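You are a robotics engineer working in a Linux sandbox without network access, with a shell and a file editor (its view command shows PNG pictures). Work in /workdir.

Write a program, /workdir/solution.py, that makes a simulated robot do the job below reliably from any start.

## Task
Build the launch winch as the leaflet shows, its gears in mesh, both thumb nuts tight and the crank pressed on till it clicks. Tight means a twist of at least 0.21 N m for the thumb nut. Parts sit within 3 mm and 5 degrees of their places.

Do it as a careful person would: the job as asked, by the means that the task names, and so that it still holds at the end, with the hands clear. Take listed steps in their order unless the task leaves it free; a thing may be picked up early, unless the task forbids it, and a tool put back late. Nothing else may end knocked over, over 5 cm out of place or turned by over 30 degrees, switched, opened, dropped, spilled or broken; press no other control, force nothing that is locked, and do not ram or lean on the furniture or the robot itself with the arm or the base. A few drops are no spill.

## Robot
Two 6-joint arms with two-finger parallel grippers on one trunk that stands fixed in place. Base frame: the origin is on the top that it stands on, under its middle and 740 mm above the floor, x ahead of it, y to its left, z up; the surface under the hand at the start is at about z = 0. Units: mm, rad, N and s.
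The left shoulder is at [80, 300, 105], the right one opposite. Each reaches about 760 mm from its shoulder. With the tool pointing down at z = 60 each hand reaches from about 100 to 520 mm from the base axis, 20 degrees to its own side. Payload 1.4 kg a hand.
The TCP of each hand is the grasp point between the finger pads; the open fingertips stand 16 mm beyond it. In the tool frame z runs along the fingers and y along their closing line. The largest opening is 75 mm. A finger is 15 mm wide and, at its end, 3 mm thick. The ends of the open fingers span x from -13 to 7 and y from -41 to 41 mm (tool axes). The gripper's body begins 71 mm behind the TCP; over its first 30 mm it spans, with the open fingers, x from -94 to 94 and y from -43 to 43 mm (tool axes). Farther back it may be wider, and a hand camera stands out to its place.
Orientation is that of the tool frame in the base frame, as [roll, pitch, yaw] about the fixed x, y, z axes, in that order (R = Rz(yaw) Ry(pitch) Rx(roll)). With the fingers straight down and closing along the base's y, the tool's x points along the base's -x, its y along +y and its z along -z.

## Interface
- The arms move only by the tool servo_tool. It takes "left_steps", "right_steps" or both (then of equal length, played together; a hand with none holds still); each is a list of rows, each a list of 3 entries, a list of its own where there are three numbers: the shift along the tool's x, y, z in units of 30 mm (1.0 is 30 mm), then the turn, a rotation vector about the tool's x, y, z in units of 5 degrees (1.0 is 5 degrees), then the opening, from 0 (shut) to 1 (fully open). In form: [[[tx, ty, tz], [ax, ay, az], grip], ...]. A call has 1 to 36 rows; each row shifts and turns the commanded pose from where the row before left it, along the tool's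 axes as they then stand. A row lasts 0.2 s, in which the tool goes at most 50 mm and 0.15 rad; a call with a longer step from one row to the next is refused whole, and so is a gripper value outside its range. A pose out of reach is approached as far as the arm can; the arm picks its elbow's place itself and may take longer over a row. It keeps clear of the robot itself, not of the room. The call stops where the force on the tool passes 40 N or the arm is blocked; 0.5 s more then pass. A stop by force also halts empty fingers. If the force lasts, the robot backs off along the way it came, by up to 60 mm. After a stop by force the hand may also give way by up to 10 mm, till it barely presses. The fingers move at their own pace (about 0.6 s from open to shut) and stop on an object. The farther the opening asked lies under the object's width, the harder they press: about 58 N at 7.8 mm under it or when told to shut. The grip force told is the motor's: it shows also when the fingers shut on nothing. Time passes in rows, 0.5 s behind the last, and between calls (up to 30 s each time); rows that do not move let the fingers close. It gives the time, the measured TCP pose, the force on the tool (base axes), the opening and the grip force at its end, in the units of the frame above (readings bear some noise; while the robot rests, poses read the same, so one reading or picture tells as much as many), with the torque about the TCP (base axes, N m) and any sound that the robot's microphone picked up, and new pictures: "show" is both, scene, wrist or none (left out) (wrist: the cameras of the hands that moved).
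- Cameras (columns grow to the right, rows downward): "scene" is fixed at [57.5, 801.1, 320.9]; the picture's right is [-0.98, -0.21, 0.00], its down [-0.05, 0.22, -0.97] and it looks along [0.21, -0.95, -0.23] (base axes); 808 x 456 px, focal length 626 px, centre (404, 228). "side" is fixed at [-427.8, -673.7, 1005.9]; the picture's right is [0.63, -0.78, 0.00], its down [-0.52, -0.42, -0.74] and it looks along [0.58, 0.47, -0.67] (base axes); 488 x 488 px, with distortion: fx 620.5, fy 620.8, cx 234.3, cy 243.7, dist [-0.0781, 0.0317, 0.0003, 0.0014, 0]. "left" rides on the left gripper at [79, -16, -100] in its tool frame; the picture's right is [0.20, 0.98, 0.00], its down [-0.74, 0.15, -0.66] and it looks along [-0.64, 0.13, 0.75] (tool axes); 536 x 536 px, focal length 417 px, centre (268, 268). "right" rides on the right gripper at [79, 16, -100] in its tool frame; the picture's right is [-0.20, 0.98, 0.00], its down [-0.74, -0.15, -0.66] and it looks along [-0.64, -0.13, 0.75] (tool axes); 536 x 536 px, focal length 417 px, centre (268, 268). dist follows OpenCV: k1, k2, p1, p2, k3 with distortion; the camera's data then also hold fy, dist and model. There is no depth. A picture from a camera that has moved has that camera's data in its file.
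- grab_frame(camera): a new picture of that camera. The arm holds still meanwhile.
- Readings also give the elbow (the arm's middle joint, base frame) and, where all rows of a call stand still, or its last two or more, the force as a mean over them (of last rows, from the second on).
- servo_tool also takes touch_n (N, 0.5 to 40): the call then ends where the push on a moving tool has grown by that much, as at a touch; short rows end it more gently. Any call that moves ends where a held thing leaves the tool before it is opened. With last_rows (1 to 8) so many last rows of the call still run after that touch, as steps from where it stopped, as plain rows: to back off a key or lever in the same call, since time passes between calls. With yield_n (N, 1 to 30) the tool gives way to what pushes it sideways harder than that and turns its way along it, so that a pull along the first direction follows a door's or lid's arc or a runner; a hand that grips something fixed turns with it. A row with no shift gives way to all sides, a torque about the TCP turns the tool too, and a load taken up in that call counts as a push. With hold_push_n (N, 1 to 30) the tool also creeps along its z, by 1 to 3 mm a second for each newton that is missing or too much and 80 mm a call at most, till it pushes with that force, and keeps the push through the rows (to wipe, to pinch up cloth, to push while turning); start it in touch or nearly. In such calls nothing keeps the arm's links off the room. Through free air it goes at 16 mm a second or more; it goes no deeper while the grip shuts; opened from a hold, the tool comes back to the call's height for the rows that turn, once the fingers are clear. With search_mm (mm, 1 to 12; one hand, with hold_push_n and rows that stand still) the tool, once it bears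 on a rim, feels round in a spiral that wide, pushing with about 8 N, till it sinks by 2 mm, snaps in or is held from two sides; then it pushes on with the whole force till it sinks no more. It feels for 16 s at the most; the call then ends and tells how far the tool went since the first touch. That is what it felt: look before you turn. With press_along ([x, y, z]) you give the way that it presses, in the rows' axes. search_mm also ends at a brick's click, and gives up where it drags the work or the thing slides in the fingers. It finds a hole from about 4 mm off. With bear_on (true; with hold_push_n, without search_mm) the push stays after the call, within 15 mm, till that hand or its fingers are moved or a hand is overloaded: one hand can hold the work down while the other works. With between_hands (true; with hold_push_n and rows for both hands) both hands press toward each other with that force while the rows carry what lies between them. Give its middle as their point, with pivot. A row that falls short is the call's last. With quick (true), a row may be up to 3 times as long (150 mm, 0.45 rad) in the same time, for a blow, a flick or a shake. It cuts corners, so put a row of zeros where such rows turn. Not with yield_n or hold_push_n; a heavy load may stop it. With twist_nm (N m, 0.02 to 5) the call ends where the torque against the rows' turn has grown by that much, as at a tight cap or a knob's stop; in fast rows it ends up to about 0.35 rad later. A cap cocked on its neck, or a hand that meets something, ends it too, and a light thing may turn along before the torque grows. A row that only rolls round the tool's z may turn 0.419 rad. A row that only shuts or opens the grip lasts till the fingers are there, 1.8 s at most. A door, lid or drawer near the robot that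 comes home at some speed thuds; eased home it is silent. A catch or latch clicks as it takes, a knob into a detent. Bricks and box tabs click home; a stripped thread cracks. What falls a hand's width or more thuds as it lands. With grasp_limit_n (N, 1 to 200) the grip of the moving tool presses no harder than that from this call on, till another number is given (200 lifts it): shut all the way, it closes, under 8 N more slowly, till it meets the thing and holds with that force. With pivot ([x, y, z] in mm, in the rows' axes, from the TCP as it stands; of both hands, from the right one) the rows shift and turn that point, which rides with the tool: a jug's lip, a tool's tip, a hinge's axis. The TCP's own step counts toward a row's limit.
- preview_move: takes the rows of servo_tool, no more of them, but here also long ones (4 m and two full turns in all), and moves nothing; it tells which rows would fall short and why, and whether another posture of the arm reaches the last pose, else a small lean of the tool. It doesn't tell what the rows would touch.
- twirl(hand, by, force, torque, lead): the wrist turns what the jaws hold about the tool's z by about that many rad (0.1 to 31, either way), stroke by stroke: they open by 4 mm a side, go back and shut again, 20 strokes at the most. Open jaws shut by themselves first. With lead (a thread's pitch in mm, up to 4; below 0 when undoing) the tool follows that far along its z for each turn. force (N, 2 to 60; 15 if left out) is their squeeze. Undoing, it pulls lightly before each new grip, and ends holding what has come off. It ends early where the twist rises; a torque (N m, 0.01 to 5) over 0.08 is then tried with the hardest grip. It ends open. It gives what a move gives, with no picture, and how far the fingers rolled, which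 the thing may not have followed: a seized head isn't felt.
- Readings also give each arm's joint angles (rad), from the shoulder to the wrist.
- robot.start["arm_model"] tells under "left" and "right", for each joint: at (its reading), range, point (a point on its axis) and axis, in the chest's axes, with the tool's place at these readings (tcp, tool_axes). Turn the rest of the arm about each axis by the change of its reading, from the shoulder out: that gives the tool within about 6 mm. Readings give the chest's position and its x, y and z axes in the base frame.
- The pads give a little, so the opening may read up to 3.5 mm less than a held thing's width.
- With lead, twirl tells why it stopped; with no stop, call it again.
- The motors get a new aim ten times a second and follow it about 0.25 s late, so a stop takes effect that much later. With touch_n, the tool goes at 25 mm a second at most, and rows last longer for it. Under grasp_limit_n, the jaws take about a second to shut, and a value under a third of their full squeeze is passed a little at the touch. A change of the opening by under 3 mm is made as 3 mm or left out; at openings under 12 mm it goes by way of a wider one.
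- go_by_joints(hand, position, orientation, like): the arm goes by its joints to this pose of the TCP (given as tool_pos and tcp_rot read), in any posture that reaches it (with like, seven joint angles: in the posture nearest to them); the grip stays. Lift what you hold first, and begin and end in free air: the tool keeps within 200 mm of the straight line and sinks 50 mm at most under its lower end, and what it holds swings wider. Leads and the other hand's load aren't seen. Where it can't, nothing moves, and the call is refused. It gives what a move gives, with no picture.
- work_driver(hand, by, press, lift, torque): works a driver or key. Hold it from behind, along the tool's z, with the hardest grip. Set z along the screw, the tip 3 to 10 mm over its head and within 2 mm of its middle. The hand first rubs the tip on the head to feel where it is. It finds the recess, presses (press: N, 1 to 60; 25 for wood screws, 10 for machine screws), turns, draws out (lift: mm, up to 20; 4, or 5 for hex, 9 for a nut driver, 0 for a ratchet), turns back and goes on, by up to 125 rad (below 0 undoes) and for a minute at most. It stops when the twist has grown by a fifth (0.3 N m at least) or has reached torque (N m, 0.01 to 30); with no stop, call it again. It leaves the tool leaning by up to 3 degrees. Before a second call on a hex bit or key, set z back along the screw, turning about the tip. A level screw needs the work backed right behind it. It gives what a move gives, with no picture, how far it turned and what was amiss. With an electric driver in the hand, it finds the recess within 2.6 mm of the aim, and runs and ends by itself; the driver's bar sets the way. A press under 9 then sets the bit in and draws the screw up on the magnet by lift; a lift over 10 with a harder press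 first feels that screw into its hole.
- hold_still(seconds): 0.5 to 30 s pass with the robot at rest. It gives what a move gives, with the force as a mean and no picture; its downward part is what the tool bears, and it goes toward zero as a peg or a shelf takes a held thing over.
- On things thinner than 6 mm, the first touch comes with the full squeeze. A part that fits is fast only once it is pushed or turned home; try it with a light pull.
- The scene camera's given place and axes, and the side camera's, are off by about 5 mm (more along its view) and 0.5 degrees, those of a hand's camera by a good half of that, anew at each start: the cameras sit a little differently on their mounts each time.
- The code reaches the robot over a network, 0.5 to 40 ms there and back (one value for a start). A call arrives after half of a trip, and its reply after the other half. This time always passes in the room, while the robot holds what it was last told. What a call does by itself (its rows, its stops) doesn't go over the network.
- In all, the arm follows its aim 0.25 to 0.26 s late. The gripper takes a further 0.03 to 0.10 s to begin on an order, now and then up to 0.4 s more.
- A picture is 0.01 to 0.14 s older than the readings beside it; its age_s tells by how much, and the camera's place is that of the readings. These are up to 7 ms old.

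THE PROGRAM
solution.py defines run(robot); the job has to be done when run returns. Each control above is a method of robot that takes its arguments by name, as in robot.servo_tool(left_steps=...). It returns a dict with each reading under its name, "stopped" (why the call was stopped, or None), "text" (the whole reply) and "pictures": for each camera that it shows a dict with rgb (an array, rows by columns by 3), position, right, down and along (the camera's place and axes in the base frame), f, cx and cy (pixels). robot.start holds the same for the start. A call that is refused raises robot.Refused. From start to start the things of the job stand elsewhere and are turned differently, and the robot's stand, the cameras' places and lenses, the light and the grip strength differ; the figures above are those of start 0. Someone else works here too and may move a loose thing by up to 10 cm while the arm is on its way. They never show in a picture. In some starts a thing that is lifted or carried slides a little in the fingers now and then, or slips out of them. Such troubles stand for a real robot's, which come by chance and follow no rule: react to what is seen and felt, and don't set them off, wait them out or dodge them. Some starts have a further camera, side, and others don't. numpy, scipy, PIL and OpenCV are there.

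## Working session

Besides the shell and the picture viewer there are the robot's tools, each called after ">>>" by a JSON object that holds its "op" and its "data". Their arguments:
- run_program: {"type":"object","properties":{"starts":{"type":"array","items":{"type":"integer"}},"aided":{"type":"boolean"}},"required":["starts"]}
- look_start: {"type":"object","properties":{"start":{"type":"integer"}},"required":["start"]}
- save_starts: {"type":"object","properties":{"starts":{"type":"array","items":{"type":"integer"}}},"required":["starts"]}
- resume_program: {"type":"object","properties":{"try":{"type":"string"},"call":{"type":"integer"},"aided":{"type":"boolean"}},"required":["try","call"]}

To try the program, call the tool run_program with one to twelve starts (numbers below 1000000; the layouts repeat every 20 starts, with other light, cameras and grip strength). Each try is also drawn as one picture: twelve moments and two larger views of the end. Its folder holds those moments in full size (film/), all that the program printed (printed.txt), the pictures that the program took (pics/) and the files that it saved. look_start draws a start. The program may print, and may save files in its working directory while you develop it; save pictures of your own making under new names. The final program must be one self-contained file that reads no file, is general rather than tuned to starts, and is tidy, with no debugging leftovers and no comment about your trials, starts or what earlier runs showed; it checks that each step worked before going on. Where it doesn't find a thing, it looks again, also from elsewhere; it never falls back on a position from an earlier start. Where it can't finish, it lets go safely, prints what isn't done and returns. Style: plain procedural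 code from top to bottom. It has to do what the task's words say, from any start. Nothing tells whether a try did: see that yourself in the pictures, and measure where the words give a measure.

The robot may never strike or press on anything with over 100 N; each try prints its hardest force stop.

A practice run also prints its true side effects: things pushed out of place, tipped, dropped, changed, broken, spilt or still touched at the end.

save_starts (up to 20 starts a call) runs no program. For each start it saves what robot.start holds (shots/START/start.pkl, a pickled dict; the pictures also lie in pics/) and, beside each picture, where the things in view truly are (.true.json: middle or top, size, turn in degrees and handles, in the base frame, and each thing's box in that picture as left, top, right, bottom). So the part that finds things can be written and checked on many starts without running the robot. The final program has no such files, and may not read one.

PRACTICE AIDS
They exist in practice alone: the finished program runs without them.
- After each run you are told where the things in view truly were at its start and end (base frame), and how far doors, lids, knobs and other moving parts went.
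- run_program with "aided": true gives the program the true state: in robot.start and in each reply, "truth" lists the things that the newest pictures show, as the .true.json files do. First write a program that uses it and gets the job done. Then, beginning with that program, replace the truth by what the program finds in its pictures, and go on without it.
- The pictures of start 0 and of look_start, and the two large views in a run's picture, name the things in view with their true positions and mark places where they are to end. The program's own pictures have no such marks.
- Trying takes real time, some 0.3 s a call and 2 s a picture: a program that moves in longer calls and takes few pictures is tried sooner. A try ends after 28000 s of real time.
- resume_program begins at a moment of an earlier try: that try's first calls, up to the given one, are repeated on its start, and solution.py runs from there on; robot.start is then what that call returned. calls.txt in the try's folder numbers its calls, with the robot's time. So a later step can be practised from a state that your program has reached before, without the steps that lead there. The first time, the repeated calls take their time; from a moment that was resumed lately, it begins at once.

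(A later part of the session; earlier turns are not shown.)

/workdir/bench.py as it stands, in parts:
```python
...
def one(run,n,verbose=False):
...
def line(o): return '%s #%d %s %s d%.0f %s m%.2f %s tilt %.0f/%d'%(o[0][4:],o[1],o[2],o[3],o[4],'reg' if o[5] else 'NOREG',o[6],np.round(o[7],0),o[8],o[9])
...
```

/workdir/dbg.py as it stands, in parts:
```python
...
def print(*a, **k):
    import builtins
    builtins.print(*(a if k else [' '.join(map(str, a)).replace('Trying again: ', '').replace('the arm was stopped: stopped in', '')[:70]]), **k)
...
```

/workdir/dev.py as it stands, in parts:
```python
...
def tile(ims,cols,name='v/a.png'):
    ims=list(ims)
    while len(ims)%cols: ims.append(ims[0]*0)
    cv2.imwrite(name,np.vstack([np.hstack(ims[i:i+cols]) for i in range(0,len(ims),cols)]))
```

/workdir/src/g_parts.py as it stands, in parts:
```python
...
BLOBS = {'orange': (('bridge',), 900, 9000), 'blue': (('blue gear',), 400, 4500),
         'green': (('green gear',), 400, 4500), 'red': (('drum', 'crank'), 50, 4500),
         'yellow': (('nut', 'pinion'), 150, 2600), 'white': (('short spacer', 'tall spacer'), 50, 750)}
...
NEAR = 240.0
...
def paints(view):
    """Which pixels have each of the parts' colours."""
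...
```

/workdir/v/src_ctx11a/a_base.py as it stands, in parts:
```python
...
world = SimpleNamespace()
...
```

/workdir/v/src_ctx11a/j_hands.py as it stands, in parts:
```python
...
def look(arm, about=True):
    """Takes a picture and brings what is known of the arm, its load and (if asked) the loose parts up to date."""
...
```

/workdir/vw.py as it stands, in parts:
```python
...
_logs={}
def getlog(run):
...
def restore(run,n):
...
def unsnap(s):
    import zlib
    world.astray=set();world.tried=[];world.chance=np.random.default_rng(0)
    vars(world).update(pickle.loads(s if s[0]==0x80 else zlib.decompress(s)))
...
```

```bash
cd /workdir && cat src/j_hands.py; cat vw.py
```

```text
# ---------------------------------------------------------------- taking hold

def centred(in_hand, hold):
    """The axes of the held spot once the fingers have shut on it, and the part's pose in the hand then."""
    T = in_hand @ hold.frame
    T = aligned(T, unit(T[:3, 2] * [1, 0, 1]))
    T[1, 3] = 0
    spot = axes_pose([np.cross(Y, T[:3, 2]), Y, T[:3, 2]], T[:3, 3])
    if hold.flat:
        T = spot @ spin(Z, np.pi * (T[1, 1] < 0))
    return spot, T @ inverse(hold.frame)


def doubt_about(spot, T, spread):
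    """The covariance, in a pose's own axes, for shifts and turns of this spread in another spot's axes."""
    M = inverse(T) @ spot
    A = np.kron(np.eye(2), M[:3, :3])
    A[:3, 3:] = np.cross(M[:3, 3], M[:3, :3].T).T
    return A @ np.diag(np.square(spread)) @ A.T


def slides_seen(view, kind, in_hand, spot, down):
    """The poses that a part has most likely slid or swung to between the fingers."""
    mount = camera_mount(view.arm)
    points, ways = edges_of(kind, in_hand, mount[:3, 3])
    shown = ~hidden_by(kind, in_hand, mount[:3, 3], carry(in_hand, points), -0.15)
    points, ways = (each[shown][::1 + shown.sum() // 130] for each in (points, ways))
    down = unit(down * [1, 0, 1])
    shifts = np.array([way * (down + aside * np.cross(Y, down)) for way in np.arange(-6, 26, 0.8) for aside in np.arange(-3, 4) * 0.06])
    trials = []
    for angle in np.arange(-30, 31, 1.5):
        T = spot @ spin(Y, angle * DEG) @ inverse(spot) @ in_hand
        normals = pixels_and_normals(view, inverse(T) @ mount, points, ways)[1]
        moved = carry(T, points) + shifts[:, None]
        pixels, weights = project(view, mount, moved), before_hand(view, mount, moved) * rarity(normals)
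        step = np.linalg.norm(sample(view.tones, pixels + 1.5 * normals) - sample(view.tones, pixels - 1.5 * normals), axis=2)
        scores = (np.minimum(step, 1.0) * weights).sum(1) / (weights.sum(1) + 0.2) - 0.001 * abs(angle)
        trials.append((scores.max(), shifted(T, shifts[scores.argmax()])))
    return [T for _, T in sorted(trials, key=lambda trial: -trial[0])[:3]]


def measure_held(view):
    """Fits the held part in the picture, also where it has slid in the fingers."""
    held = view.arm.held
    tool, others = view.camera @ inverse(camera_mount(view.arm)), things_in(view, but=held)
    yaw = 0.4 if held.hold.flat else 5

    def fit(start, centre, slide, turn):
        spot, centre = centred(centre, held.hold)
        doubt = doubt_about(spot, centre, (slide, 0.3, slide, 0.4 * DEG, turn * DEG, yaw * DEG))
        T, found = fit_part(view, held.kind, tool @ start, doubt, others, tool @ centre)
        return found, inverse(tool) @ T

    held.found, T = fit(held.pose, held.taken, 1.0, 1.5)
    if held.found < 0.7:
        starts = slides_seen(view, held.kind, held.pose, centred(held.pose, held.hold)[0], -tool[2, :3])
        found, slid = max([fit(start, start, 1.0, 2.0) for start in starts] + [(0, T)], key=lambda each: each[0])
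        if found > max(held.found + 0.15, 0.55):
            held.found, held.taken, T = found, slid, slid
    if held.found > 0.45:
        held.pose = T


def look(arm, about=True):
    """Takes a picture and brings what is known of the arm, its load and (if asked) the loose parts up to date."""
    view = photograph(arm)
    if arm.held:
        measure_held(view)
    view.registered = (world.board_found and (register(view) > 0 or register(view, play=7) > 0)
                       or arm.grey is None and find_board(view))
    if view.registered:
        arm.slip = view.camera @ inverse(true_tool(arm, view.joints) @ camera_mount(arm))
        balance_white(view)
    view.camera = tool_now(arm) @ camera_mount(arm)
    if arm.grey is not None:
        view.paints = paints(view)
        if about:
            see_parts(view)
            see_axles(view)
            if 'axle' in world.astray:
                see_stray_axles(view)
    return view


def held_pose(arm):
    return tool_now(arm) @ arm.held.pose


def seen_again(view, part):
    """The part as a close picture shows it. If it seems sunk, or the frame is out of sight, its height corrects the arm's."""
    others = obstacles(but=part)
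    if part.view != view.number and part.kind in COLOUR:
        fit = fit_lying(view, part.kind, [part.pose], others, covered_by(view, others), 14)
        if fit[0] > LIKELY:
            note_part(view, *fit)
    for T in matched(view, part.kind, [part.pose], others, 14) if part.view != view.number else ():
        T, merit = stands_at(view, part.kind, T, others, 2.0)
        if merit > 0.68:
            note_part(view, merit, part.kind, T)
    seen = [other for other in loose_parts(part.kind) if other.view == view.number
            and np.linalg.norm(place_of(other) - place_of(part)) < 130]
    if not any(other is part for other in seen):
        gone_astray(part.kind, place_of(part))
        if part.view != view.number:
            forget(part)
    if not seen:
        raise Trouble(f'the {part.kind} is not where it was')
    part = min(seen, key=lambda other: np.linalg.norm(place_of(other) - place_of(part)))
    gap = part.pose[2, 3] - laid(view, part.kind, part.pose, obstacles(but=part))[2, 3]
    if -7 < gap < (0 if view.registered else 7):
        view.arm.slip, part.pose = shifted(view.arm.slip, -gap * Z), shifted(part.pose, -gap * Z)
    return part


def reach_down(arm, tool):
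    """Brings the open fingers round a part, feeling their way."""
    glide(arm, moved_out(tool, 28))
    for out in (12, 4, 0, 0):
        if miss(arm, tool) > 1.0 and feel(arm, moved_out(tool, out), 4, 9):
            rise(arm, 2.5)
            if miss(arm, tool) > 6:
                raise Trouble('the fingers met something over the part')
            break
    if world.reply[arm.hand + '_contact_force'][2] > 3.5:
        rise(arm, 2)


def take_hold(arm, kind, in_hand, hold):
    """Shuts the fingers on a part that has this pose in the hand."""
    in_hand = centred(in_hand, hold)[1]
    arm.held = SimpleNamespace(kind=kind, pose=in_hand, taken=in_hand, hold=hold, found=0.0, fingers=finger_depths(arm, hold.width))
    set_opening(arm, 0)
    if not holding(arm):
        raise Trouble(f'the {kind} is not in the fingers')


def close_on(arm, part, hold):
    """Shuts the fingers on a part, a second time if the picture doesn't show it square between them."""
    for last in (False, True):
        take_hold(arm, part.kind, inverse(tool_now(arm)) @ part.pose, hold)
        look(arm, about=False)
        if last or arm.held.found + FAINT.get(part.kind, 0) > 0.61:
            return
        set_opening(arm, hold.width + GAP)


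def pick_up(part, plan):
    """Takes a part by the planned grasp, after a close look, and lifts it clear."""
    arm, kind = plan.arm, part.kind
    for _ in range(4):
        over, wide = moved_out(plan.tool, 40), min(plan.hold.width + 2 * plan.gap + 16, FULL_OPENING)
        cramped = room_from(obstacles(), over[None], hand_balls(arm, wide))[0] < 5
        travel(arm, over, plan.hold.width + 2 * plan.gap if cramped else wide)
        part = seen_again(look(arm), part)
        plan = part.kind == kind and (plan_carry(part, plan.goal, plan.gap, [arm]) or plan_carry(part, plan.goal, NARROW_GAP, [arm]))
        if not plan:
            raise Trouble(f'the {kind} cannot be taken as it lies')
        if miss(arm, moved_out(plan.tool, 40)) < 20:
            break
    else:
        raise Trouble(f'the {kind} does not hold still')
    part.pose, arm.grip = plan.pose, (plan.hold.width + 2 * plan.gap) / FULL_OPENING
    reach_down(arm, plan.tool)
    forget(part)
    close_on(arm, part, plan.hold)
    for out, pace in ((18, 6), (22, 12)):
        glide(arm, moved_out(tool_now(arm), out), pace)
    if not holding(arm):
        raise Trouble(f'the {kind} has left the fingers')


def let_go(arm, up):
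    """Opens the fingers and lifts the hand clear; the part is taken to be where it was held."""
    part = new_part(arm.held.kind, held_pose(arm))
    set_opening(arm, arm.held.hold.width + GAP)
    arm.held = None
    world.parts.append(part)
    glide(arm, moved_out(tool_now(arm), up), 8)
    return part


# ---------------------------------------------------------------- a part that no grasp fits

STROKE = 45.0


def shove_lines(part):
    """Lines along which a fingertip may push a part: what that gains in room, the start and the way."""
    points, things = carry(part.pose, skin(part.kind)), obstacles(but=part)
    balls, lines = np.c_[points, np.zeros(len(points))], []
    inward = unit((carry(board_pose(), (-80, 0, 0)) - place_of(part)) * [1, 1, 0])
    for yaw in ANY_WAY:
        way, across = spin(Z, yaw)[:3, :2].T
        moves = np.array([pose(share * STROKE * way + 2.5 * Z) for share in (0, 0.25, 0.5, 0.75)])
        room = np.minimum(rooms_from(things, moves, balls[points[:, 2] > points[:, 2].min() + 3]), room_in_bounds(moves, balls)[:, None])
        if room.min() > min(room[0].min() - 1.5, 3) and room_over_ground(moves, balls).min() > -2:
            rear = points[points @ way < (points @ way).min() + 1.5].mean(0)
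            rear[2] = max(points[:, 2].min() + 2.5, rear[2] - 6)
            gain = room[-1].min() + 3 * room[-1].mean() + 6 * way @ inward + 30 * abs(way @ part.pose[:3, 1]) * on_its_head(part)
            lines += [(gain - abs(aside) / 2, rear - 11 * way + aside * across, way) for aside in (0, 5, -5, 9, -9)]
    return lines


def best_shove(part, arms):
    """The arm, its tool's pose and the way for pushing a part to where it has more room."""
    turns = np.array([tool_turn(yaw, lean * DEG) @ pose((-0.7, 0, -15)) for yaw in ANY_WAY for lean in (-16, 8, 32)])
    own, options = [(part.kind, part.pose)], []
    for gain, start, way in sorted(shove_lines(part), key=lambda line: -line[0]):
        for arm in arms if len(options) < 12 else ():
            tools, balls = shifted(turns, start), hand_balls(arm, 0)
            tools = tools[(room_from(own, tools, balls) > 2) & (room_from(own, shifted(tools, 14 * way), balls[:24]) < -1)]
            if len(tools):
                stages = [shifted(tools, shift) for shift in (0 * Z, STROKE * way / 2, STROKE * way, 20 * Z, 40 * Z)]
                costs = awkwardness(arm, stages, 0, obstacles(but=part)) + world.chance.uniform(0, 2)
                if np.isfinite(costs.min()):
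                    options.append((costs.min() - gain / 3, arm, tools[costs.argmin()], way))
    if not options:
        raise Trouble(f'the {part.kind} cannot be taken as it lies')
    return min(options, key=lambda option: option[0])[1:]


def shove(part):
    """Pushes a part a short way with the shut fingertips, and looks where it has got to."""
    arm, tool, way = best_shove(part, world.arms.values())
    travel(arm, shifted(tool, 40 * Z), 0)
    before = place_of(part)
    look(arm)
    tool = shifted(tool, place_of(part) - before)
    if any(feel(arm, shifted(tool, up * Z), 4, 8) for up in (12, 3, 0)):
        rise(arm, 3)
    feel(arm, shifted(tool_now(arm), STROKE * way), 3, 7)
    glide(arm, shifted(tool_now(arm), 3 * (Z - way)), 4)
    lift_out(arm, 45)
    forget(part)
    gone_astray(part.kind, place_of(part) + STROKE * way / 2)
    look_closely(world.missed)
# vw.py RUN call[,call...] [crop] : re-run look() offline on logged pictures and draw overlays into v/a.png
from dev import *
import sys
class Stub:
    def __init__(s,r): s.r=r
    def servo_tool(s,**k): return s.r
_logs={}
def getlog(run):
    import zlib
    if run not in _logs and os.path.exists(f'/workdir/runs/{run}/log.z'):
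        f=open(f'/workdir/runs/{run}/log.z','rb');log=[];marks={}
        while f.peek(1):
            e=pickle.loads(zlib.decompress(pickle.load(f)))
            if e.get('snap'): e['snap']=zlib.compress(e['snap'],1)
            if 'start' in e: start=e['start']
            elif 'mark' in e: marks[e['mark']]=(e['name'],e['snap'])
            else: log.append(e)
        _logs[run]=start,log,marks
    if run not in _logs: _logs.clear(); _logs[run]=pickle.load(open(f'/workdir/runs/{run}/log.pkl','rb'))
    return _logs[run]
def restore(run,n):
    e=next(e for e in getlog(run)[1] if e['n']>=n and e['snap'])
    unsnap(e['snap']);r=dict(e['reply']);hand=list(r['pictures'])[0]
    if 'rgb' not in r['pictures'][hand]:
        names=sorted(glob.glob(f'/workdir/runs/{run}/pics/*.png'),key=lambda f:int(os.path.basename(f).split('_')[0]))
        name=names[-sum(1 for x in getlog(run)[1] if x['snap'] and x['n']>=e['n'])];assert hand in name
        r['pictures']={hand:dict(r['pictures'][hand],rgb=cv2.imread(name)[:,:,::-1])}
    world.reply=r;world.robot=Stub(r)
    return world.arms[hand],e
def unsnap(s):
    import zlib
    world.astray=set();world.tried=[];world.chance=np.random.default_rng(0)
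    vars(world).update(pickle.loads(s if s[0]==0x80 else zlib.decompress(s)))
def at_mark(run,n):
    _,log,marks=getlog(run);unsnap(marks[n][1]);world.reply=[e for e in log if e['n']<=n][-1]['reply']
def rel(T):
    B = inverse(board_pose()) @ T
    return '[%.1f %.1f %.1f | %.1f %.1f yaw %.1f]' % (*B[:3, 3], *(np.arcsin(B[:2, 2]) / DEG), heading(B[:3, 0]) / DEG)
def show(run,n,crop=0,about=True,s=None,draw=True):
    arm,e=restore(run,n);v=look(arm,about and not arm.held)
    items=things_in(v) if draw else []
    if arm.held: print(e['n'],'held %.2f'%arm.held.found,rel(held_pose(arm)))
    else: print(e['n'],v.registered,[(p.kind,round(p.merit,2),rel(p.pose)) for p in world.parts if p.view==v.number])
    im=overlay(v,items,s or (2 if crop else 1),(tool_now(arm)[:3,3]+tool_now(arm)[:3,2]*(15 if arm.held else 40),crop) if crop else None)
    cv2.putText(im,str(e['n']),(5,20),0,.7,(255,255,255),2);return im
if __name__=='__main__':
    crop=int(sys.argv[3]) if len(sys.argv)>3 else 0
    ns=[int(n) for n in sys.argv[2].split(',')]
    tile([show(sys.argv[1],n,crop,draw=len(sys.argv)<5) for n in ns],min(len(ns),3))
```

```bash
cd /workdir && export OMP_NUM_THREADS=1 && cat dev.py | head -40 && cat > t66.py <<'E'
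from vw import *
import sys
ims=[]
for run,n in [('027_start99',657),('027_start99',848),('027_start99',852),('027_start99',643)]:
    arm,e=restore(run,n);v=look(arm,False)
    red, green, blue = np.moveaxis(np.float32(np.log(v.rgb + 8) - v.arm.grey), 2, 0)
    im=np.uint8(np.clip(v.rgb,0,255)).copy()
    m=im.copy(); m[v.paints['orange']]=(0,255,0); m[v.paints['yellow']]=(0,0,255); m[v.paints['red']]=(255,0,255)
    ims+=[im,m]
tile(ims,4)
E
python3 t66.py
```

```text
import glob,pickle,os,json,time
for _f in sorted(glob.glob('/workdir/src/[a-y]*.py')): exec(compile(open(_f).read(),_f,'exec'))
np.set_printoptions(suppress=True,linewidth=200,precision=2)
def init(start,board=None):
    world.reply=start;world.parts=[];world.pictures=0;world.board_found=board is not None
    world.state=np.zeros(2*ARM_STATES+4);world.doubt=np.diag(np.r_[ARM_DOUBT,ARM_DOUBT,30,30,.5,5*DEG]**2)
    if board is not None: world.state[-4:-2]=board
    world.arms={h:make_arm(start,h) for h in HANDS}
def overlay(view,items,s=2,crop=None,rot=True,raw=None):
    im=cv2.resize(np.uint8(np.clip(view.tones**2-4,0,255))[:,:,::-1],None,fx=s,fy=s,interpolation=cv2.INTER_CUBIC)
    for kind,T in items:
        P,W=visible_edges(view,view.camera,kind,T,[o for o in items if o[1] is not T])
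        for x,y in (project(view,view.camera,carry(T,P))+.5)*s-.5:
            cv2.circle(im,(int(x*8),int(y*8)),7,(255,0,255) if 'green' in kind else (0,255,0),-1,cv2.LINE_AA,3)
    if crop is not None:
        c=(project(view,view.camera,np.array(crop[0],float))+.5)*s;im=cv2.getRectSubPix(im,(crop[1],crop[1]),tuple(c))
    return np.ascontiguousarray(im[::-1,::-1]) if rot else im
def tile(ims,cols,name='v/a.png'):
    ims=list(ims)
    while len(ims)%cols: ims.append(ims[0]*0)
    cv2.imwrite(name,np.vstack([np.hstack(ims[i:i+cols]) for i in range(0,len(ims),cols)]))
```

View /workdir/v/a.png

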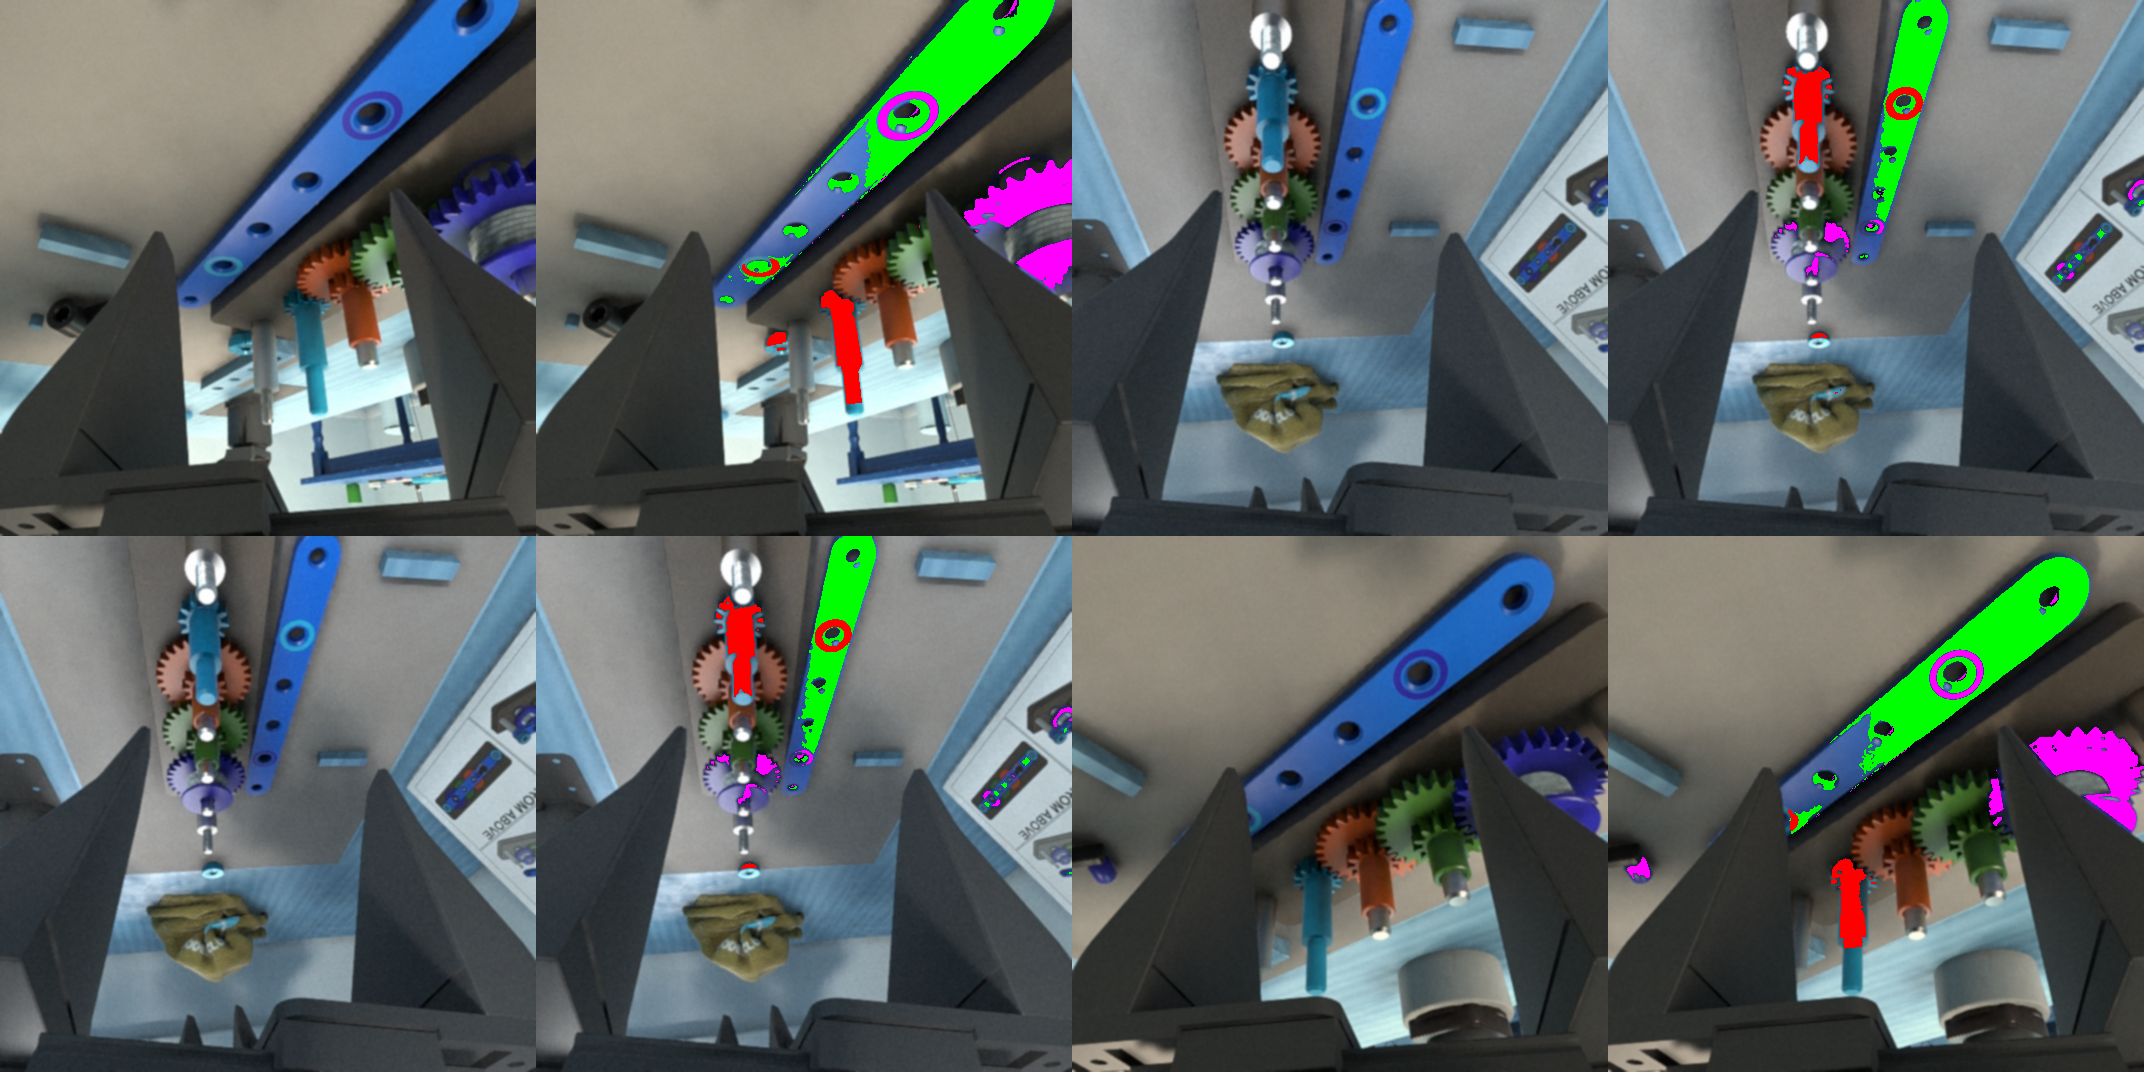

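```bash
cd /workdir && export OMP_NUM_THREADS=1 && sed -n 286,330p src/g_parts.py && cat > t66.py <<'E'
from vw import *
import sys
for run,n,pts in [('027_start99',657,[(420,60),(320,150),(285,205),(245,245),(205,285),(250,420),(85,242),(380,380)]),('027_start99',848,[(305,60),(270,210),(260,240),(480,100),(280,420)]),('027_start99',643,[(250,210),(195,260),(420,380)])]:
    arm,e=restore(run,n);v=look(arm,False)
    red, green, blue = np.moveaxis(np.float32(np.log(v.rgb + 8) - v.arm.grey), 2, 0)
    for x,y in pts: print(n,x,y,v.rgb[y,x],'warm %.2f lime %.2f'%((red-green)[y,x],(green-blue)[y,x]))
E
python3 t66.py
```

```text
    return max(fits, key=lambda fit: fit[0])


def fit_blob(view, kinds, blob, others, hidden):
    """The part that best explains a blob of colour: its merit, kind and pose."""
    pixel = np.argwhere(blob).mean(0)[::-1]
    distance = np.linalg.norm(on_level(view, pixel, 20) - view.camera[:3, 3])
    known = [part for part in world.parts + [new_part('bridge', board_pose() @ pose(BRIDGE_REST))]
             if not part.fixed and (silhouette(view, part.kind, part.pose) & blob).any()]
    cut = (grown(blob, 2) & view.mask).any() or blob[[0, -1]].any() or blob[:, [0, -1]].any()
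    thorough = 'bridge' in world.astray if kinds[0] == 'bridge' else not cut or distance < NEAR
    fits = []
    for lot in (None, 0, 1, 2)[:2 + thorough + (distance < NEAR and not world.astray.isdisjoint(kinds))]:
        for kind in kinds:
            poses = ([part.pose for part in known if part.kind == kind] if lot is None
                     else guesses_at(view, kind, rests(kind, lot), blob, others, hidden))
            fits.append(fit_lying(view, kind, poses, others, hidden, 6 * view.focal / distance))
        best = max(fits, key=lambda fit: fit[0])
        mistakable = lot is None and COLOUR[kinds[0]] == 'white' or not lot and best[1] == 'nut' and 'nut' in world.astray
        if best[0] > (FAIR if lot == 1 else SURE if thorough or best[1] == 'bridge' else LIKELY) and not mistakable:
            break
    return best


def within_bounds(view, spot, distance, margin):
    """Whether a spot is near enough to the camera, and not on the leaflet, on an arm's foot or beyond the board's surroundings."""
    return (np.linalg.norm(spot - view.camera[:3, 3]) < distance and room_in_bounds(pose(spot)[None], np.zeros((1, 4)))[0] > margin
            and all(np.linalg.norm((spot - arm.points[0])[:2]) > 60 for arm in world.arms.values()))


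def blobs_of(view, colour, least, most, taken):
    """The blobs of a colour that are of this size, near enough, and not explained yet."""
    paint = cv2.morphologyEx(np.uint8(view.paints[colour]), cv2.MORPH_CLOSE, np.ones((3, 3), np.uint8))
    count, labels, stats, pixels = cv2.connectedComponentsWithStats(paint)
    for label in np.argsort(-stats[1:, cv2.CC_STAT_AREA]) + 1:
        spot = on_level(view, pixels[label], 20)
        away, size = spot - view.camera[:3, 3], stats[label, cv2.CC_STAT_AREA]
        area = size * ((away @ view.camera[:3, 2]) / view.focal) ** 2 * (unit(away) @ view.camera[:3, 2])
        if size > 40 and least < area < most and within_bounds(view, spot, 450, -12) and taken[labels == label].mean() < 0.6:
            yield labels == label, area


def new_part(kind, T, merit=LIKELY, view=0, distance=500.0):
    """A loose part, with how well, in which picture and from how far it was seen."""
    return SimpleNamespace(kind=kind, pose=T, fixed=False, step=None, merit=merit, view=view, distance=distance)
657 420 60 [213.84 117.53  38.54] warm 0.65 lime 1.02
657 320 150 [205.87 126.17  77.21] warm 0.55 lime 0.48
657 285 205 [189.13 121.06  87.54] warm 0.51 lime 0.33
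657 245 245 [167.99 104.42  73.93] warm 0.53 lime 0.34
657 205 285 [152.99  87.62  50.77] warm 0.61 lime 0.52
657 250 420 [77.43 82.16 83.33] warm 0.03 lime 0.02
657 85 242 [83.15 75.11 55.86] warm 0.18 lime 0.29
657 380 380 [249.22 245.89 204.81] warm 0.10 lime 0.21
848 305 60 [212.41 105.72  36.49] warm 0.63 lime 0.92
848 270 210 [153.89  76.79  38.26] warm 0.61 lime 0.58
848 260 240 [158.76  87.08  56.18] warm 0.53 lime 0.37
848 480 100 [160.49 137.88  99.05] warm 0.11 lime 0.29
848 280 420 [121.92 109.88  89.95] warm 0.06 lime 0.16
643 250 210 [160.51  94.33  56.33] warm 0.56 lime 0.50
643 195 260 [142.54  88.15  65.4 ] warm 0.50 lime 0.31
643 420 380 [174.33 163.28 124.39] warm 0.12 lime 0.30
```

```bash
cd /workdir && cat bench.py; cat dbg.py; cat x5.py; cat ed.py; ls runs | tail -40; nproc
```

```text
# bench.py [half] : single-picture detection against truth
from vw import *
from vw import _logs
import sys
NAMES={'steel axle':'axle','pinion shaft':'pinion','short spacer':'short spacer','tall spacer':'tall spacer','drum gear':'drum','bridge plate':'bridge','thumb nut':'nut','winch crank':'crank'}
def kind_of(t): return ('blue gear' if t['size'][2]>40 else 'green gear') if t['name']=='double gear' else NAMES.get(t['name'])
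def truths(log,n):
    "latest truth of that picture, in my board frame"
    e=next(e for e in log if e['n']==n)
    fr=[t for x in log if x['n']<=n+40 for t in x['reply'].get('truth',[]) if t['name']=='winch frame'][-1]
    F=pose((*fr['centre'][:2],0),Z*(fr['yaw']+90)*DEG)
    return [(kind_of(t),carry(board_pose()@inverse(F),t['centre']),t) for t in e['reply']['truth'] if kind_of(t)]
def centre(p): return carry(p.pose,(9.2,0,19.5)) if p.kind=='crank' else place_of(p)
def one(run,n,verbose=False):
    arm,e=restore(run,n)
    if arm.held or not world.board_found or arm.grey is None: return []
    world.parts=[p for p in world.parts if p.fixed]
    t0=time.time();v=look(arm);dt=time.time()-t0
    out=[];used=set()
    for kind,c,t in truths(getlog(run)[1],e['n']):
        if any(p.fixed and np.linalg.norm(centre(p)-c)<9 for p in world.parts): continue
        near=[p for p in world.parts if not p.fixed and COLOUR.get(p.kind)==COLOUR.get(kind) and np.linalg.norm(centre(p)-c)<25]
        d=np.linalg.norm(c-v.camera[:3,3])
        if near:
            p=min(near,key=lambda p:np.linalg.norm(centre(p)-c));used.add(id(p))
            tilt=np.arccos(np.clip(p.pose[2,2],-1,1))/DEG
            bad='KIND' if p.kind!=kind else 'TILT' if abs(tilt-t['tilt'])>8 else 'OFF' if np.linalg.norm(centre(p)-c)>(4 if v.registered else 9) else 'ok'
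            out.append((run,e['n'],kind,bad,d,v.registered,p.merit,centre(p)-c,tilt,t['tilt']))
        else:
            q=new_part(kind,pose(c-middle_of(kind)))
            if plainly_shown(v,q) and (kind!='axle' or d<300): out.append((run,e['n'],kind,'MISS',d,v.registered,0,c*0,0,t['tilt']))
    for p in world.parts:
        if not p.fixed and id(p) not in used: out.append((run,e['n'],p.kind,'GHOST',p.distance,v.registered,p.merit,carry(inverse(board_pose()),centre(p)),0,0))
    out.append((run,e['n'],'time','t',dt,0,0,0,0,0))
    return out
def line(o): return '%s #%d %s %s d%.0f %s m%.2f %s tilt %.0f/%d'%(o[0][4:],o[1],o[2],o[3],o[4],'reg' if o[5] else 'NOREG',o[6],np.round(o[7],0),o[8],o[9])
def work(run):
    out=[];last=-99
    for e in getlog(run)[1]:
        if e['snap'] and (e['n']<45 or e['n']>last+9):
            r=one(run,e['n']);out+=r
            if r:last=e['n']
    _logs.clear()
    return out
def report(res,most=60):
    import collections
    print('time/pic %.2f'%np.mean([o[4] for o in res if o[2]=='time']),'pics',sum(o[2]=='time' for o in res))
    res=[o for o in res if o[2]!='time']
    for kind in SHAPES:
        r=[o for o in res if o[2]==kind]
        if r: print(kind.ljust(13),'near',dict(collections.Counter(o[3] for o in r if o[4]<NEAR)),' far',dict(collections.Counter(o[3] for o in r if o[4]>=NEAR)))
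    for o in [o for o in res if o[3]!="ok" and (o[4]<NEAR or o[3]=="GHOST" and o[2]!="bridge")][:most]: print(line(o))
if __name__=='__main__':
    from multiprocessing import Pool
    runs=sys.argv[1:] or ['015_start%d'%k for k in (2,3,4,5,8,10,13,14,17,19)]
    res=sum(Pool(2).map(work,runs,1),[]);pickle.dump(res,open('v/bench.pkl','wb'));report(res)
# ---- dev hook
import pickle, copy, time, traceback, os, zlib, resource
_log = open('log.z', 'wb')
def keep(e): pickle.dump(zlib.compress(pickle.dumps(e), 1), _log); _log.flush()
np.set_printoptions(suppress=True, linewidth=200, precision=2)
class Logger:
    def __init__(s, robot):
        s.robot = robot; s.start = robot.start; s.Refused = robot.Refused; s.n = 0; s.first = 0; keep(dict(start=robot.start))
    def __getattr__(s, name):
        f = getattr(s.robot, name)
        def g(**k):
            snap = snapshot() if k.get('show') == 'wrist' else None
            t = time.time(); r = f(**k); s.n += 1
            if 'heard' in r.get('text', ''): say('   HEARD', r['text'][r['text'].index('heard'):][:60].replace('\n', ' '))
            slim = dict(r, pictures={c: {a: b for a, b in p.items() if a != 'rgb'} for c, p in r.get('pictures', {}).items()})
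            keep(dict(n=s.n, m=s.n - s.first, name=name, args=k, reply=slim, snap=snap, real=time.time() - t))
            return r
        return g
_trace = open('trace.txt', 'w')
def say(*a): print('#%d' % world.robot.n, *a, file=_trace, flush=True)
def snapshot(): return pickle.dumps({k: v for k, v in vars(world).items() if k not in ('robot', 'reply')})
def mark(name):
    keep(dict(mark=world.robot.n, name=name, snap=snapshot())); say('MARK', name, 'clock %.0f' % world.reply['clock'])
def rel(T):
    B = inverse(board_pose()) @ T
    return '[%.1f %.1f %.1f | %.1f %.1f yaw %.1f]' % (*B[:3, 3], *(np.arcsin(B[:2, 2]) / DEG), heading(B[:3, 0]) / DEG)
def forces(arm):
    r = world.reply; return 'F%s w%.1f' % (np.round(r[arm.hand + '_contact_force'], 1), r[arm.hand + '_grip_width'])
def traced(name, after):
    f = globals()[name]
    def g(*a, **k):
        t = time.time()
        try: r = f(*a, **k)
        except Trouble as e: say('  !', name, e); raise
        except (ValueError, cv2.error): say('  ! BUG', traceback.format_exc()); raise
        after(r, time.time() - t, *a, **k); return r
    globals()[name] = g
def _look(v, t, arm, *a, **k):
    h = arm.held
    say('look', arm.hand[0], 'pic', v.number, 'reg' if v.registered else 'NOREG', 'slip', offset(true_tool(arm, v.joints), tool_now(arm))[:3],
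        *(('held %.2f' % h.found, rel(held_pose(arm)), 'inhand', offset(h.taken, h.pose) / np.r_[1, 1, 1, DEG, DEG, DEG]) if h else ('tool', rel(tool_now(arm)))), '%.1fs' % t)
def _glide(r, t, arm, tool, *a, **k):
    say('  glide err', (tool_now(arm)[:3, 3] - tool[:3, 3]), '%.1fdeg' % (np.linalg.norm(offset(tool, tool_now(arm))[3:]) / DEG), rel(held_pose(arm)) if arm.held else '', forces(arm))
def _feel(r, t, arm, tool, pace, push):
    say('  feel', pace, push, 'TOUCH(%s)' % world.reply['stopped'][:60] if r else '', 'err', (tool_now(arm)[:3, 3] - tool[:3, 3]), '%.1fdeg' % (np.linalg.norm(offset(tool, tool_now(arm))[3:]) / DEG), rel(held_pose(arm)) if arm.held else '', forces(arm))
traced('look', _look); traced('glide', _glide); traced('feel', _feel)
for _n in ('wiggle',): traced(_n, lambda r, t, arm, *a, _n=_n: say(' ', _n, world.reply['stopped'], rel(held_pose(arm)), forces(arm)))
for _n in ('pick_up', 'bring', 'engage', 'slide_home', 'put_down'): traced(_n, lambda r, t, *a, _n=_n: mark(_n))
traced('best_relay', lambda r, t, *a: say('relay', r and (r.arm.hand, '%.1f' % r.cost, rel(goal_pose(r.goal))), '%.1fs' % t))
traced('follow', lambda r, t, arm, tool: say('follow', arm.hand[0], rel(tool), 'miss %.1f' % miss(arm, tool), forces(arm)))
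traced('plan_carry', lambda p, t, part, *a, **k: say('plan', part.kind, rel(part.pose), p and '%s cost %.1f lean %.0f' % (p.arm.hand, p.cost, np.arctan2(-p.tool[2, 0], -p.tool[2, 2]) / DEG), '%.1fs' % t) if 'but' not in k else None)
traced('set_opening', lambda r, t, arm, o: say('  opening', o, forces(arm)))
def print(*a, **k):
    import builtins
    builtins.print(*(a if k else [' '.join(map(str, a)).replace('Trying again: ', '').replace('the arm was stopped: stopped in', '')[:70]]), **k)
def run(robot):
    L = Logger(robot); t0 = time.time(); world.robot = L
    try:
        if 'RESUME' in globals():
            f = open('/workdir/runs/%s/log.z' % RESUME[0], 'rb')
            while f.peek(1):
                e = pickle.loads(zlib.decompress(pickle.load(f)))
                if e.get('mark') == RESUME[1]: snap = e['snap']
            vars(world).update(pickle.loads(snap)); world.reply = robot.start; L.n = L.first = RESUME[1]
        else: begin(L)
        job()
    except Exception: say(traceback.format_exc()); print(traceback.format_exc()[-300:])
    print('real %.0f cpu %.0f MB %.0f calls %d clock %.0f' % (time.time() - t0, time.process_time(), resource.getrusage(0).ru_maxrss / 1024, L.n, world.reply['clock']))
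exec(open('/workdir/x4.py').read())
FASTEN['nut'] = lambda nut: None
ODDS.update({'axle': 0.15, 'nut': 0.45, 'bridge': 0.65, 'crank': 0.65})
_shove_next.append(1)
def sub(f,a,b,n=1):
    f='/workdir/'+(f if '.' in f else [g for g in __import__('glob').glob('src/%s_*.py'%f)][0])
    s=open(f).read(); assert a in s,(f,a); open(f,'w').write(s.replace(a,b,n))
def redef(f,name,new):
    "replace a top-level function"
    import re,glob
    f='/workdir/'+(f if '.' in f else glob.glob('src/%s_*.py'%f)[0]);s=open(f).read()
    m=re.search(r'^def %s\(.*?(?=\n\n\n|\n*\Z)'%name,s,re.S|re.M);assert m,(f,name)
    s=s[:m.start()]+new.strip('\n')+s[m.end():] if new else s[:m.start()]+s[m.end():].lstrip('\n')
    open(f,'w').write(s.rstrip('\n')+'\n')
018_start27
018_start30
018_start31
018_start35
018_start37
019_start41
019_start44
019_start46
019_start47
019_start50
019_start51
019_start56
019_start59
020_start0
020_start6
021_start61
021_start64
021_start66
021_start70
022_start70
023_start72
023_start73
023_start77
023_start78
023_start86
023_start87
024_start17
024_start6
025_start17
025_start6
026_start17
026_start6
027_start106
027_start107
027_start110
027_start111
027_start92
027_start93
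027_start98
027_start99
2
```

```bash
cd /workdir && export OMP_NUM_THREADS=1 && cat > t67.py <<'E'
# bridge-only single picture bench
from bench import *
import bench,dev,collections
from vw import _logs
for k in list(BLOBS):
    if k!='orange': del BLOBS[k]
dev.__dict__['see_axles']=dev.__dict__['see_stray_axles']=lambda v:None
def work(run):
    out=[];last=-99;log=getlog(run)[1]
    for e in log:
        if not e['snap'] or not any(t['name']=='bridge plate' for t in e['reply'].get('truth',[])): continue
        unsnap(e['snap'])
        if any(a.held for a in world.arms.values()) or any(p.fixed and p.kind=='bridge' for p in world.parts) or not world.board_found: continue
        if 'bridge' not in world.astray and e['n']<last+90: continue
        last=e['n']
        out+=[o+('bridge' in world.astray,) for o in one(run,e['n']) if o[2] in('bridge','time')]
    _logs.clear();return out
if __name__=='__main__':
    from multiprocessing import Pool
    runs=['027_start%d'%k for k in (92,93,98,99,106,107,111)]+['023_start%d'%k for k in (72,73,77,78,86,87)]+['026_start17']
    res=sum(Pool(2).map(work,runs,1),[]);pickle.dump(res,open(sys.argv[1],'wb'))
    print('time %.2f'%np.mean([o[4] for o in res if o[2]=='time']))
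    res=[o for o in res if o[2]=='bridge']
    for a in (0,1):
        for near in (1,0): print('astray',a,'near',near,dict(collections.Counter(o[3] for o in res if o[-1]==a and (o[4]<NEAR)==near)))
    for o in res:
        if o[3]!='ok' and o[4]<NEAR+40 and o[-1]: print(line(o))
E
time python3 t67.py v/b0.pkl
```

```text
time 1.17
astray 0 near 1 {'ok': 8}
astray 0 near 0 {'ok': 49, 'MISS': 3}
astray 1 near 1 {'ok': 39, 'MISS': 62, 'GHOST': 7, 'OFF': 6}
astray 1 near 0 {'ok': 42, 'MISS': 67, 'GHOST': 6, 'OFF': 10, 'TILT': 1}
start92 #394 bridge MISS d163 reg m0.00 [ 0. -0.  0.] tilt 0/0
start93 #488 bridge MISS d152 reg m0.00 [ 0. -0.  0.] tilt 0/0
start98 #411 bridge MISS d165 reg m0.00 [ 0. -0.  0.] tilt 0/0
start99 #657 bridge MISS d202 reg m0.00 [ 0. -0.  0.] tilt 0/0
start99 #657 bridge GHOST d157 reg m0.71 [  57. -119.   12.] tilt 0/0
start99 #669 bridge MISS d181 reg m0.00 [ 0. -0.  0.] tilt 0/0
start99 #673 bridge MISS d188 reg m0.00 [ 0. -0.  0.] tilt 0/0
start99 #673 bridge GHOST d180 reg m0.72 [  57. -111.   12.] tilt 0/0
start99 #687 bridge MISS d205 reg m0.00 [ 0. -0.  0.] tilt 0/0
start99 #687 bridge GHOST d150 reg m0.61 [  57. -113.   12.] tilt 0/0
start99 #699 bridge MISS d188 reg m0.00 [ 0. -0.  0.] tilt 0/0
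start99 #699 bridge GHOST d180 reg m0.73 [  57. -110.   12.] tilt 0/0
start99 #713 bridge MISS d202 reg m0.00 [ 0. -0.  0.] tilt 0/0
start99 #726 bridge MISS d160 reg m0.00 [ 0. -0.  0.] tilt 0/0
start99 #730 bridge MISS d191 reg m0.00 [ 0. -0.  0.] tilt 0/0
start99 #776 bridge MISS d202 reg m0.00 [ 0. -0.  0.] tilt 0/0
start99 #780 bridge MISS d277 reg m0.00 [ 0. -0.  0.] tilt 0/0
start99 #784 bridge MISS d189 reg m0.00 [ 0. -0.  0.] tilt 0/0
start99 #786 bridge MISS d249 reg m0.00 [ 0. -0.  0.] tilt 0/0
start99 #790 bridge MISS d247 reg m0.00 [ 0. -0.  0.] tilt 0/0
start99 #817 bridge MISS d239 reg m0.00 [ 0. -0.  0.] tilt 0/0
start99 #831 bridge MISS d189 reg m0.00 [ 0. -0.  0.] tilt 0/0
start99 #831 bridge GHOST d184 reg m0.66 [  57. -118.   12.] tilt 0/0
start99 #846 bridge MISS d195 reg m0.00 [ 0. -0.  0.] tilt 0/0
start99 #852 bridge GHOST d268 reg m0.59 [63. 95. 11.] tilt 0/0
start99 #854 bridge MISS d277 reg m0.00 [ 0. -0.  0.] tilt 0/0
start99 #858 bridge MISS d252 reg m0.00 [ 0. -0.  0.] tilt 0/0
start99 #862 bridge MISS d184 reg m0.00 [ 0. -0.  0.] tilt 0/0
start99 #866 bridge MISS d252 reg m0.00 [ 0. -0.  0.] tilt 0/0
start99 #870 bridge MISS d189 reg m0.00 [ 0. -0.  0.] tilt 0/0
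start99 #874 bridge MISS d246 reg m0.00 [ 0. -0.  0.] tilt 0/0
start99 #878 bridge MISS d184 reg m0.00 [ 0. -0.  0.] tilt 0/0
start99 #886 bridge MISS d250 reg m0.00 [ 0. -0.  0.] tilt 0/0
start99 #890 bridge MISS d264 reg m0.00 [ 0. -0.  0.] tilt 0/0
start99 #894 bridge MISS d240 reg m0.00 [ 0. -0.  0.] tilt 0/0
start99 #898 bridge MISS d265 reg m0.00 [ 0. -0.  0.] tilt 0/0
start99 #902 bridge MISS d248 reg m0.00 [ 0. -0.  0.] tilt 0/0
start99 #906 bridge MISS d253 reg m0.00 [ 0. -0.  0.] tilt 0/0
start99 #908 bridge GHOST d263 reg m0.61 [63. 95. 11.] tilt 0/0
start99 #912 bridge GHOST d252 reg m0.60 [ 67. 144.  11.] tilt 0/0
start99 #918 bridge MISS d241 reg m0.00 [ 0. -0.  0.] tilt 0/0
start99 #922 bridge MISS d252 reg m0.00 [ 0. -0.  0.] tilt 0/0
start99 #926 bridge MISS d250 reg m0.00 [ 0. -0.  0.] tilt 0/0
start99 #930 bridge MISS d247 reg m0.00 [ 0. -0.  0.] tilt 0/0
start99 #934 bridge MISS d249 reg m0.00 [ 0. -0.  0.] tilt 0/0
start99 #945 bridge MISS d226 reg m0.00 [ 0. -0.  0.] tilt 0/0
start106 #529 bridge MISS d280 reg m0.00 [0. 0. 0.] tilt 0/13
start106 #533 bridge MISS d217 reg m0.00 [0. 0. 0.] tilt 0/13
start106 #539 bridge MISS d165 reg m0.00 [0. 0. 0.] tilt 0/13
start106 #546 bridge MISS d261 reg m0.00 [0. 0. 0.] tilt 0/13
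start106 #548 bridge MISS d257 reg m0.00 [0. 0. 0.] tilt 0/13
start106 #550 bridge MISS d253 reg m0.00 [0. 0. 0.] tilt 0/13
start106 #560 bridge MISS d160 reg m0.00 [0. 0. 0.] tilt 0/13
start107 #556 bridge MISS d177 reg m0.00 [ 0. -0.  0.] tilt 0/0
start111 #497 bridge MISS d219 reg m0.00 [ 0. -0.  0.] tilt 0/175
start111 #503 bridge MISS d205 reg m0.00 [ 0. -0.  0.] tilt 0/175
start111 #514 bridge MISS d263 reg m0.00 [ 0. -0.  0.] tilt 0/175
start111 #516 bridge MISS d191 reg m0.00 [ 0. -0.  0.] tilt 0/175
start111 #522 bridge MISS d181 reg m0.00 [ 0. -0.  0.] tilt 0/175
start111 #526 bridge MISS d196 reg m0.00 [ 0. -0.  0.] tilt 0/175
start111 #530 bridge MISS d185 reg m0.00 [ 0. -0.  0.] tilt 0/175
start111 #534 bridge MISS d195 reg m0.00 [ 0. -0.  0.] tilt 0/175
start111 #538 bridge MISS d186 reg m0.00 [ 0. -0.  0.] tilt 0/175
start111 #542 bridge MISS d185 reg m0.00 [ 0. -0.  0.] tilt 0/175
start111 #546 bridge MISS d189 reg m0.00 [ 0. -0.  0.] tilt 0/175
start111 #548 bridge MISS d262 reg m0.00 [ 0. -0.  0.] tilt 0/175
start111 #550 bridge MISS d211 reg m0.00 [ 0. -0.  0.] tilt 0/175
start111 #552 bridge MISS d254 reg m0.00 [ 0. -0.  0.] tilt 0/175
start111 #554 bridge MISS d198 reg m0.00 [ 0. -0.  0.] tilt 0/175
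start111 #563 bridge MISS d273 reg m0.00 [ 0. -0.  0.] tilt 0/175
start111 #565 bridge MISS d189 reg m0.00 [ 0. -0.  0.] tilt 0/175
start111 #569 bridge MISS d249 reg m0.00 [ 0. -0.  0.] tilt 0/175
start111 #583 bridge OFF d212 reg m0.80 [ 4. -0. -9.] tilt 180/175
start111 #587 bridge OFF d181 reg m0.77 [-1.  0. -9.] tilt 180/175
start111 #589 bridge OFF d197 reg m0.80 [-1.  0. -9.] tilt 180/175
start111 #608 bridge MISS d194 reg m0.00 [ 0. -0.  0.] tilt 0/175
start111 #612 bridge MISS d190 reg m0.00 [ 0. -0.  0.] tilt 0/175
start111 #614 bridge OFF d244 reg m0.67 [  4.  -1. -10.] tilt 180/175
start111 #616 bridge MISS d186 reg m0.00 [ 0. -0.  0.] tilt 0/175
start111 #618 bridge MISS d266 reg m0.00 [ 0. -0.  0.] tilt 0/175
start111 #620 bridge MISS d207 reg m0.00 [ 0. -0.  0.] tilt 0/175
start111 #624 bridge MISS d238 reg m0.00 [ 0. -0.  0.] tilt 0/175
start111 #626 bridge MISS d190 reg m0.00 [ 0. -0.  0.] tilt 0/175
start111 #628 bridge MISS d272 reg m0.00 [ 0. -0.  0.] tilt 0/175
start111 #630 bridge MISS d178 reg m0.00 [ 0. -0.  0.] tilt 0/175
start111 #643 bridge MISS d186 reg m0.00 [ 0. -0.  0.] tilt 0/175
start111 #653 bridge MISS d182 reg m0.00 [ 0. -0.  0.] tilt 0/175
start111 #657 bridge MISS d194 reg m0.00 [ 0. -0.  0.] tilt 0/175
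start111 #665 bridge MISS d274 reg m0.00 [ 0. -0.  0.] tilt 0/175
start111 #667 bridge MISS d191 reg m0.00 [ 0. -0.  0.] tilt 0/175
start111 #676 bridge MISS d186 reg m0.00 [ 0. -0.  0.] tilt 0/175
start111 #685 bridge MISS d153 reg m0.00 [ 0. -0.  0.] tilt 0/175
start111 #691 bridge MISS d257 reg m0.00 [ 0. -0.  0.] tilt 0/175
start111 #695 bridge OFF d217 reg m0.76 [  5.  -1. -10.] tilt 180/175
start111 #705 bridge OFF d162 NOREG m0.78 [-2.  1. -9.] tilt 180/175
start111 #759 bridge MISS d209 NOREG m0.00 [ 0. -0.  0.] tilt 0/180
start111 #795 bridge OFF d196 reg m0.87 [-2. -2. -3.] tilt 180/180
start72 #362 bridge MISS d171 reg m0.00 [ 0. -0.  0.] tilt 0/0
start72 #369 bridge MISS d251 reg m0.00 [ 0. -0.  0.] tilt 0/0
start72 #372 bridge MISS d169 reg m0.00 [ 0. -0.  0.] tilt 0/0
start72 #379 bridge MISS d249 reg m0.00 [ 0. -0.  0.] tilt 0/0
start77 #595 bridge MISS d156 NOREG m0.00 [ 0. -0.  0.] tilt 0/0
start77 #615 bridge MISS d252 NOREG m0.00 [ 0. -0.  0.] tilt 0/180
start77 #653 bridge MISS d172 NOREG m0.00 [ 0. -0.  0.] tilt 0/180
start77 #653 bridge GHOST d169 NOREG m0.59 [177.  33.  10.] tilt 0/0
start77 #663 bridge MISS d218 reg m0.00 [ 0. -0.  0.] tilt 0/180
start77 #778 bridge MISS d218 reg m0.00 [ 0. -0.  0.] tilt 0/180
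start77 #786 bridge MISS d236 NOREG m0.00 [ 0. -0.  0.] tilt 0/180
start77 #786 bridge GHOST d157 NOREG m0.59 [169.  85.  24.] tilt 0/0
start77 #808 bridge OFF d255 reg m0.92 [-1. -6. -2.] tilt 180/180
start77 #823 bridge MISS d173 NOREG m0.00 [ 0. -0.  0.] tilt 0/180
start77 #837 bridge MISS d249 NOREG m0.00 [ 0. -0.  0.] tilt 0/180
start17 #40 bridge MISS d173 reg m0.00 [ 0. -0.  0.] tilt 0/180
start17 #58 bridge MISS d173 reg m0.00 [ 0. -0.  0.] tilt 0/180
start17 #63 bridge MISS d188 reg m0.00 [ 0. -0.  0.] tilt 0/180
start17 #66 bridge MISS d241 reg m0.00 [ 0. -0.  0.] tilt 0/180
real	4m44.271s
user	9m12.853s
sys	0m1.182s
```

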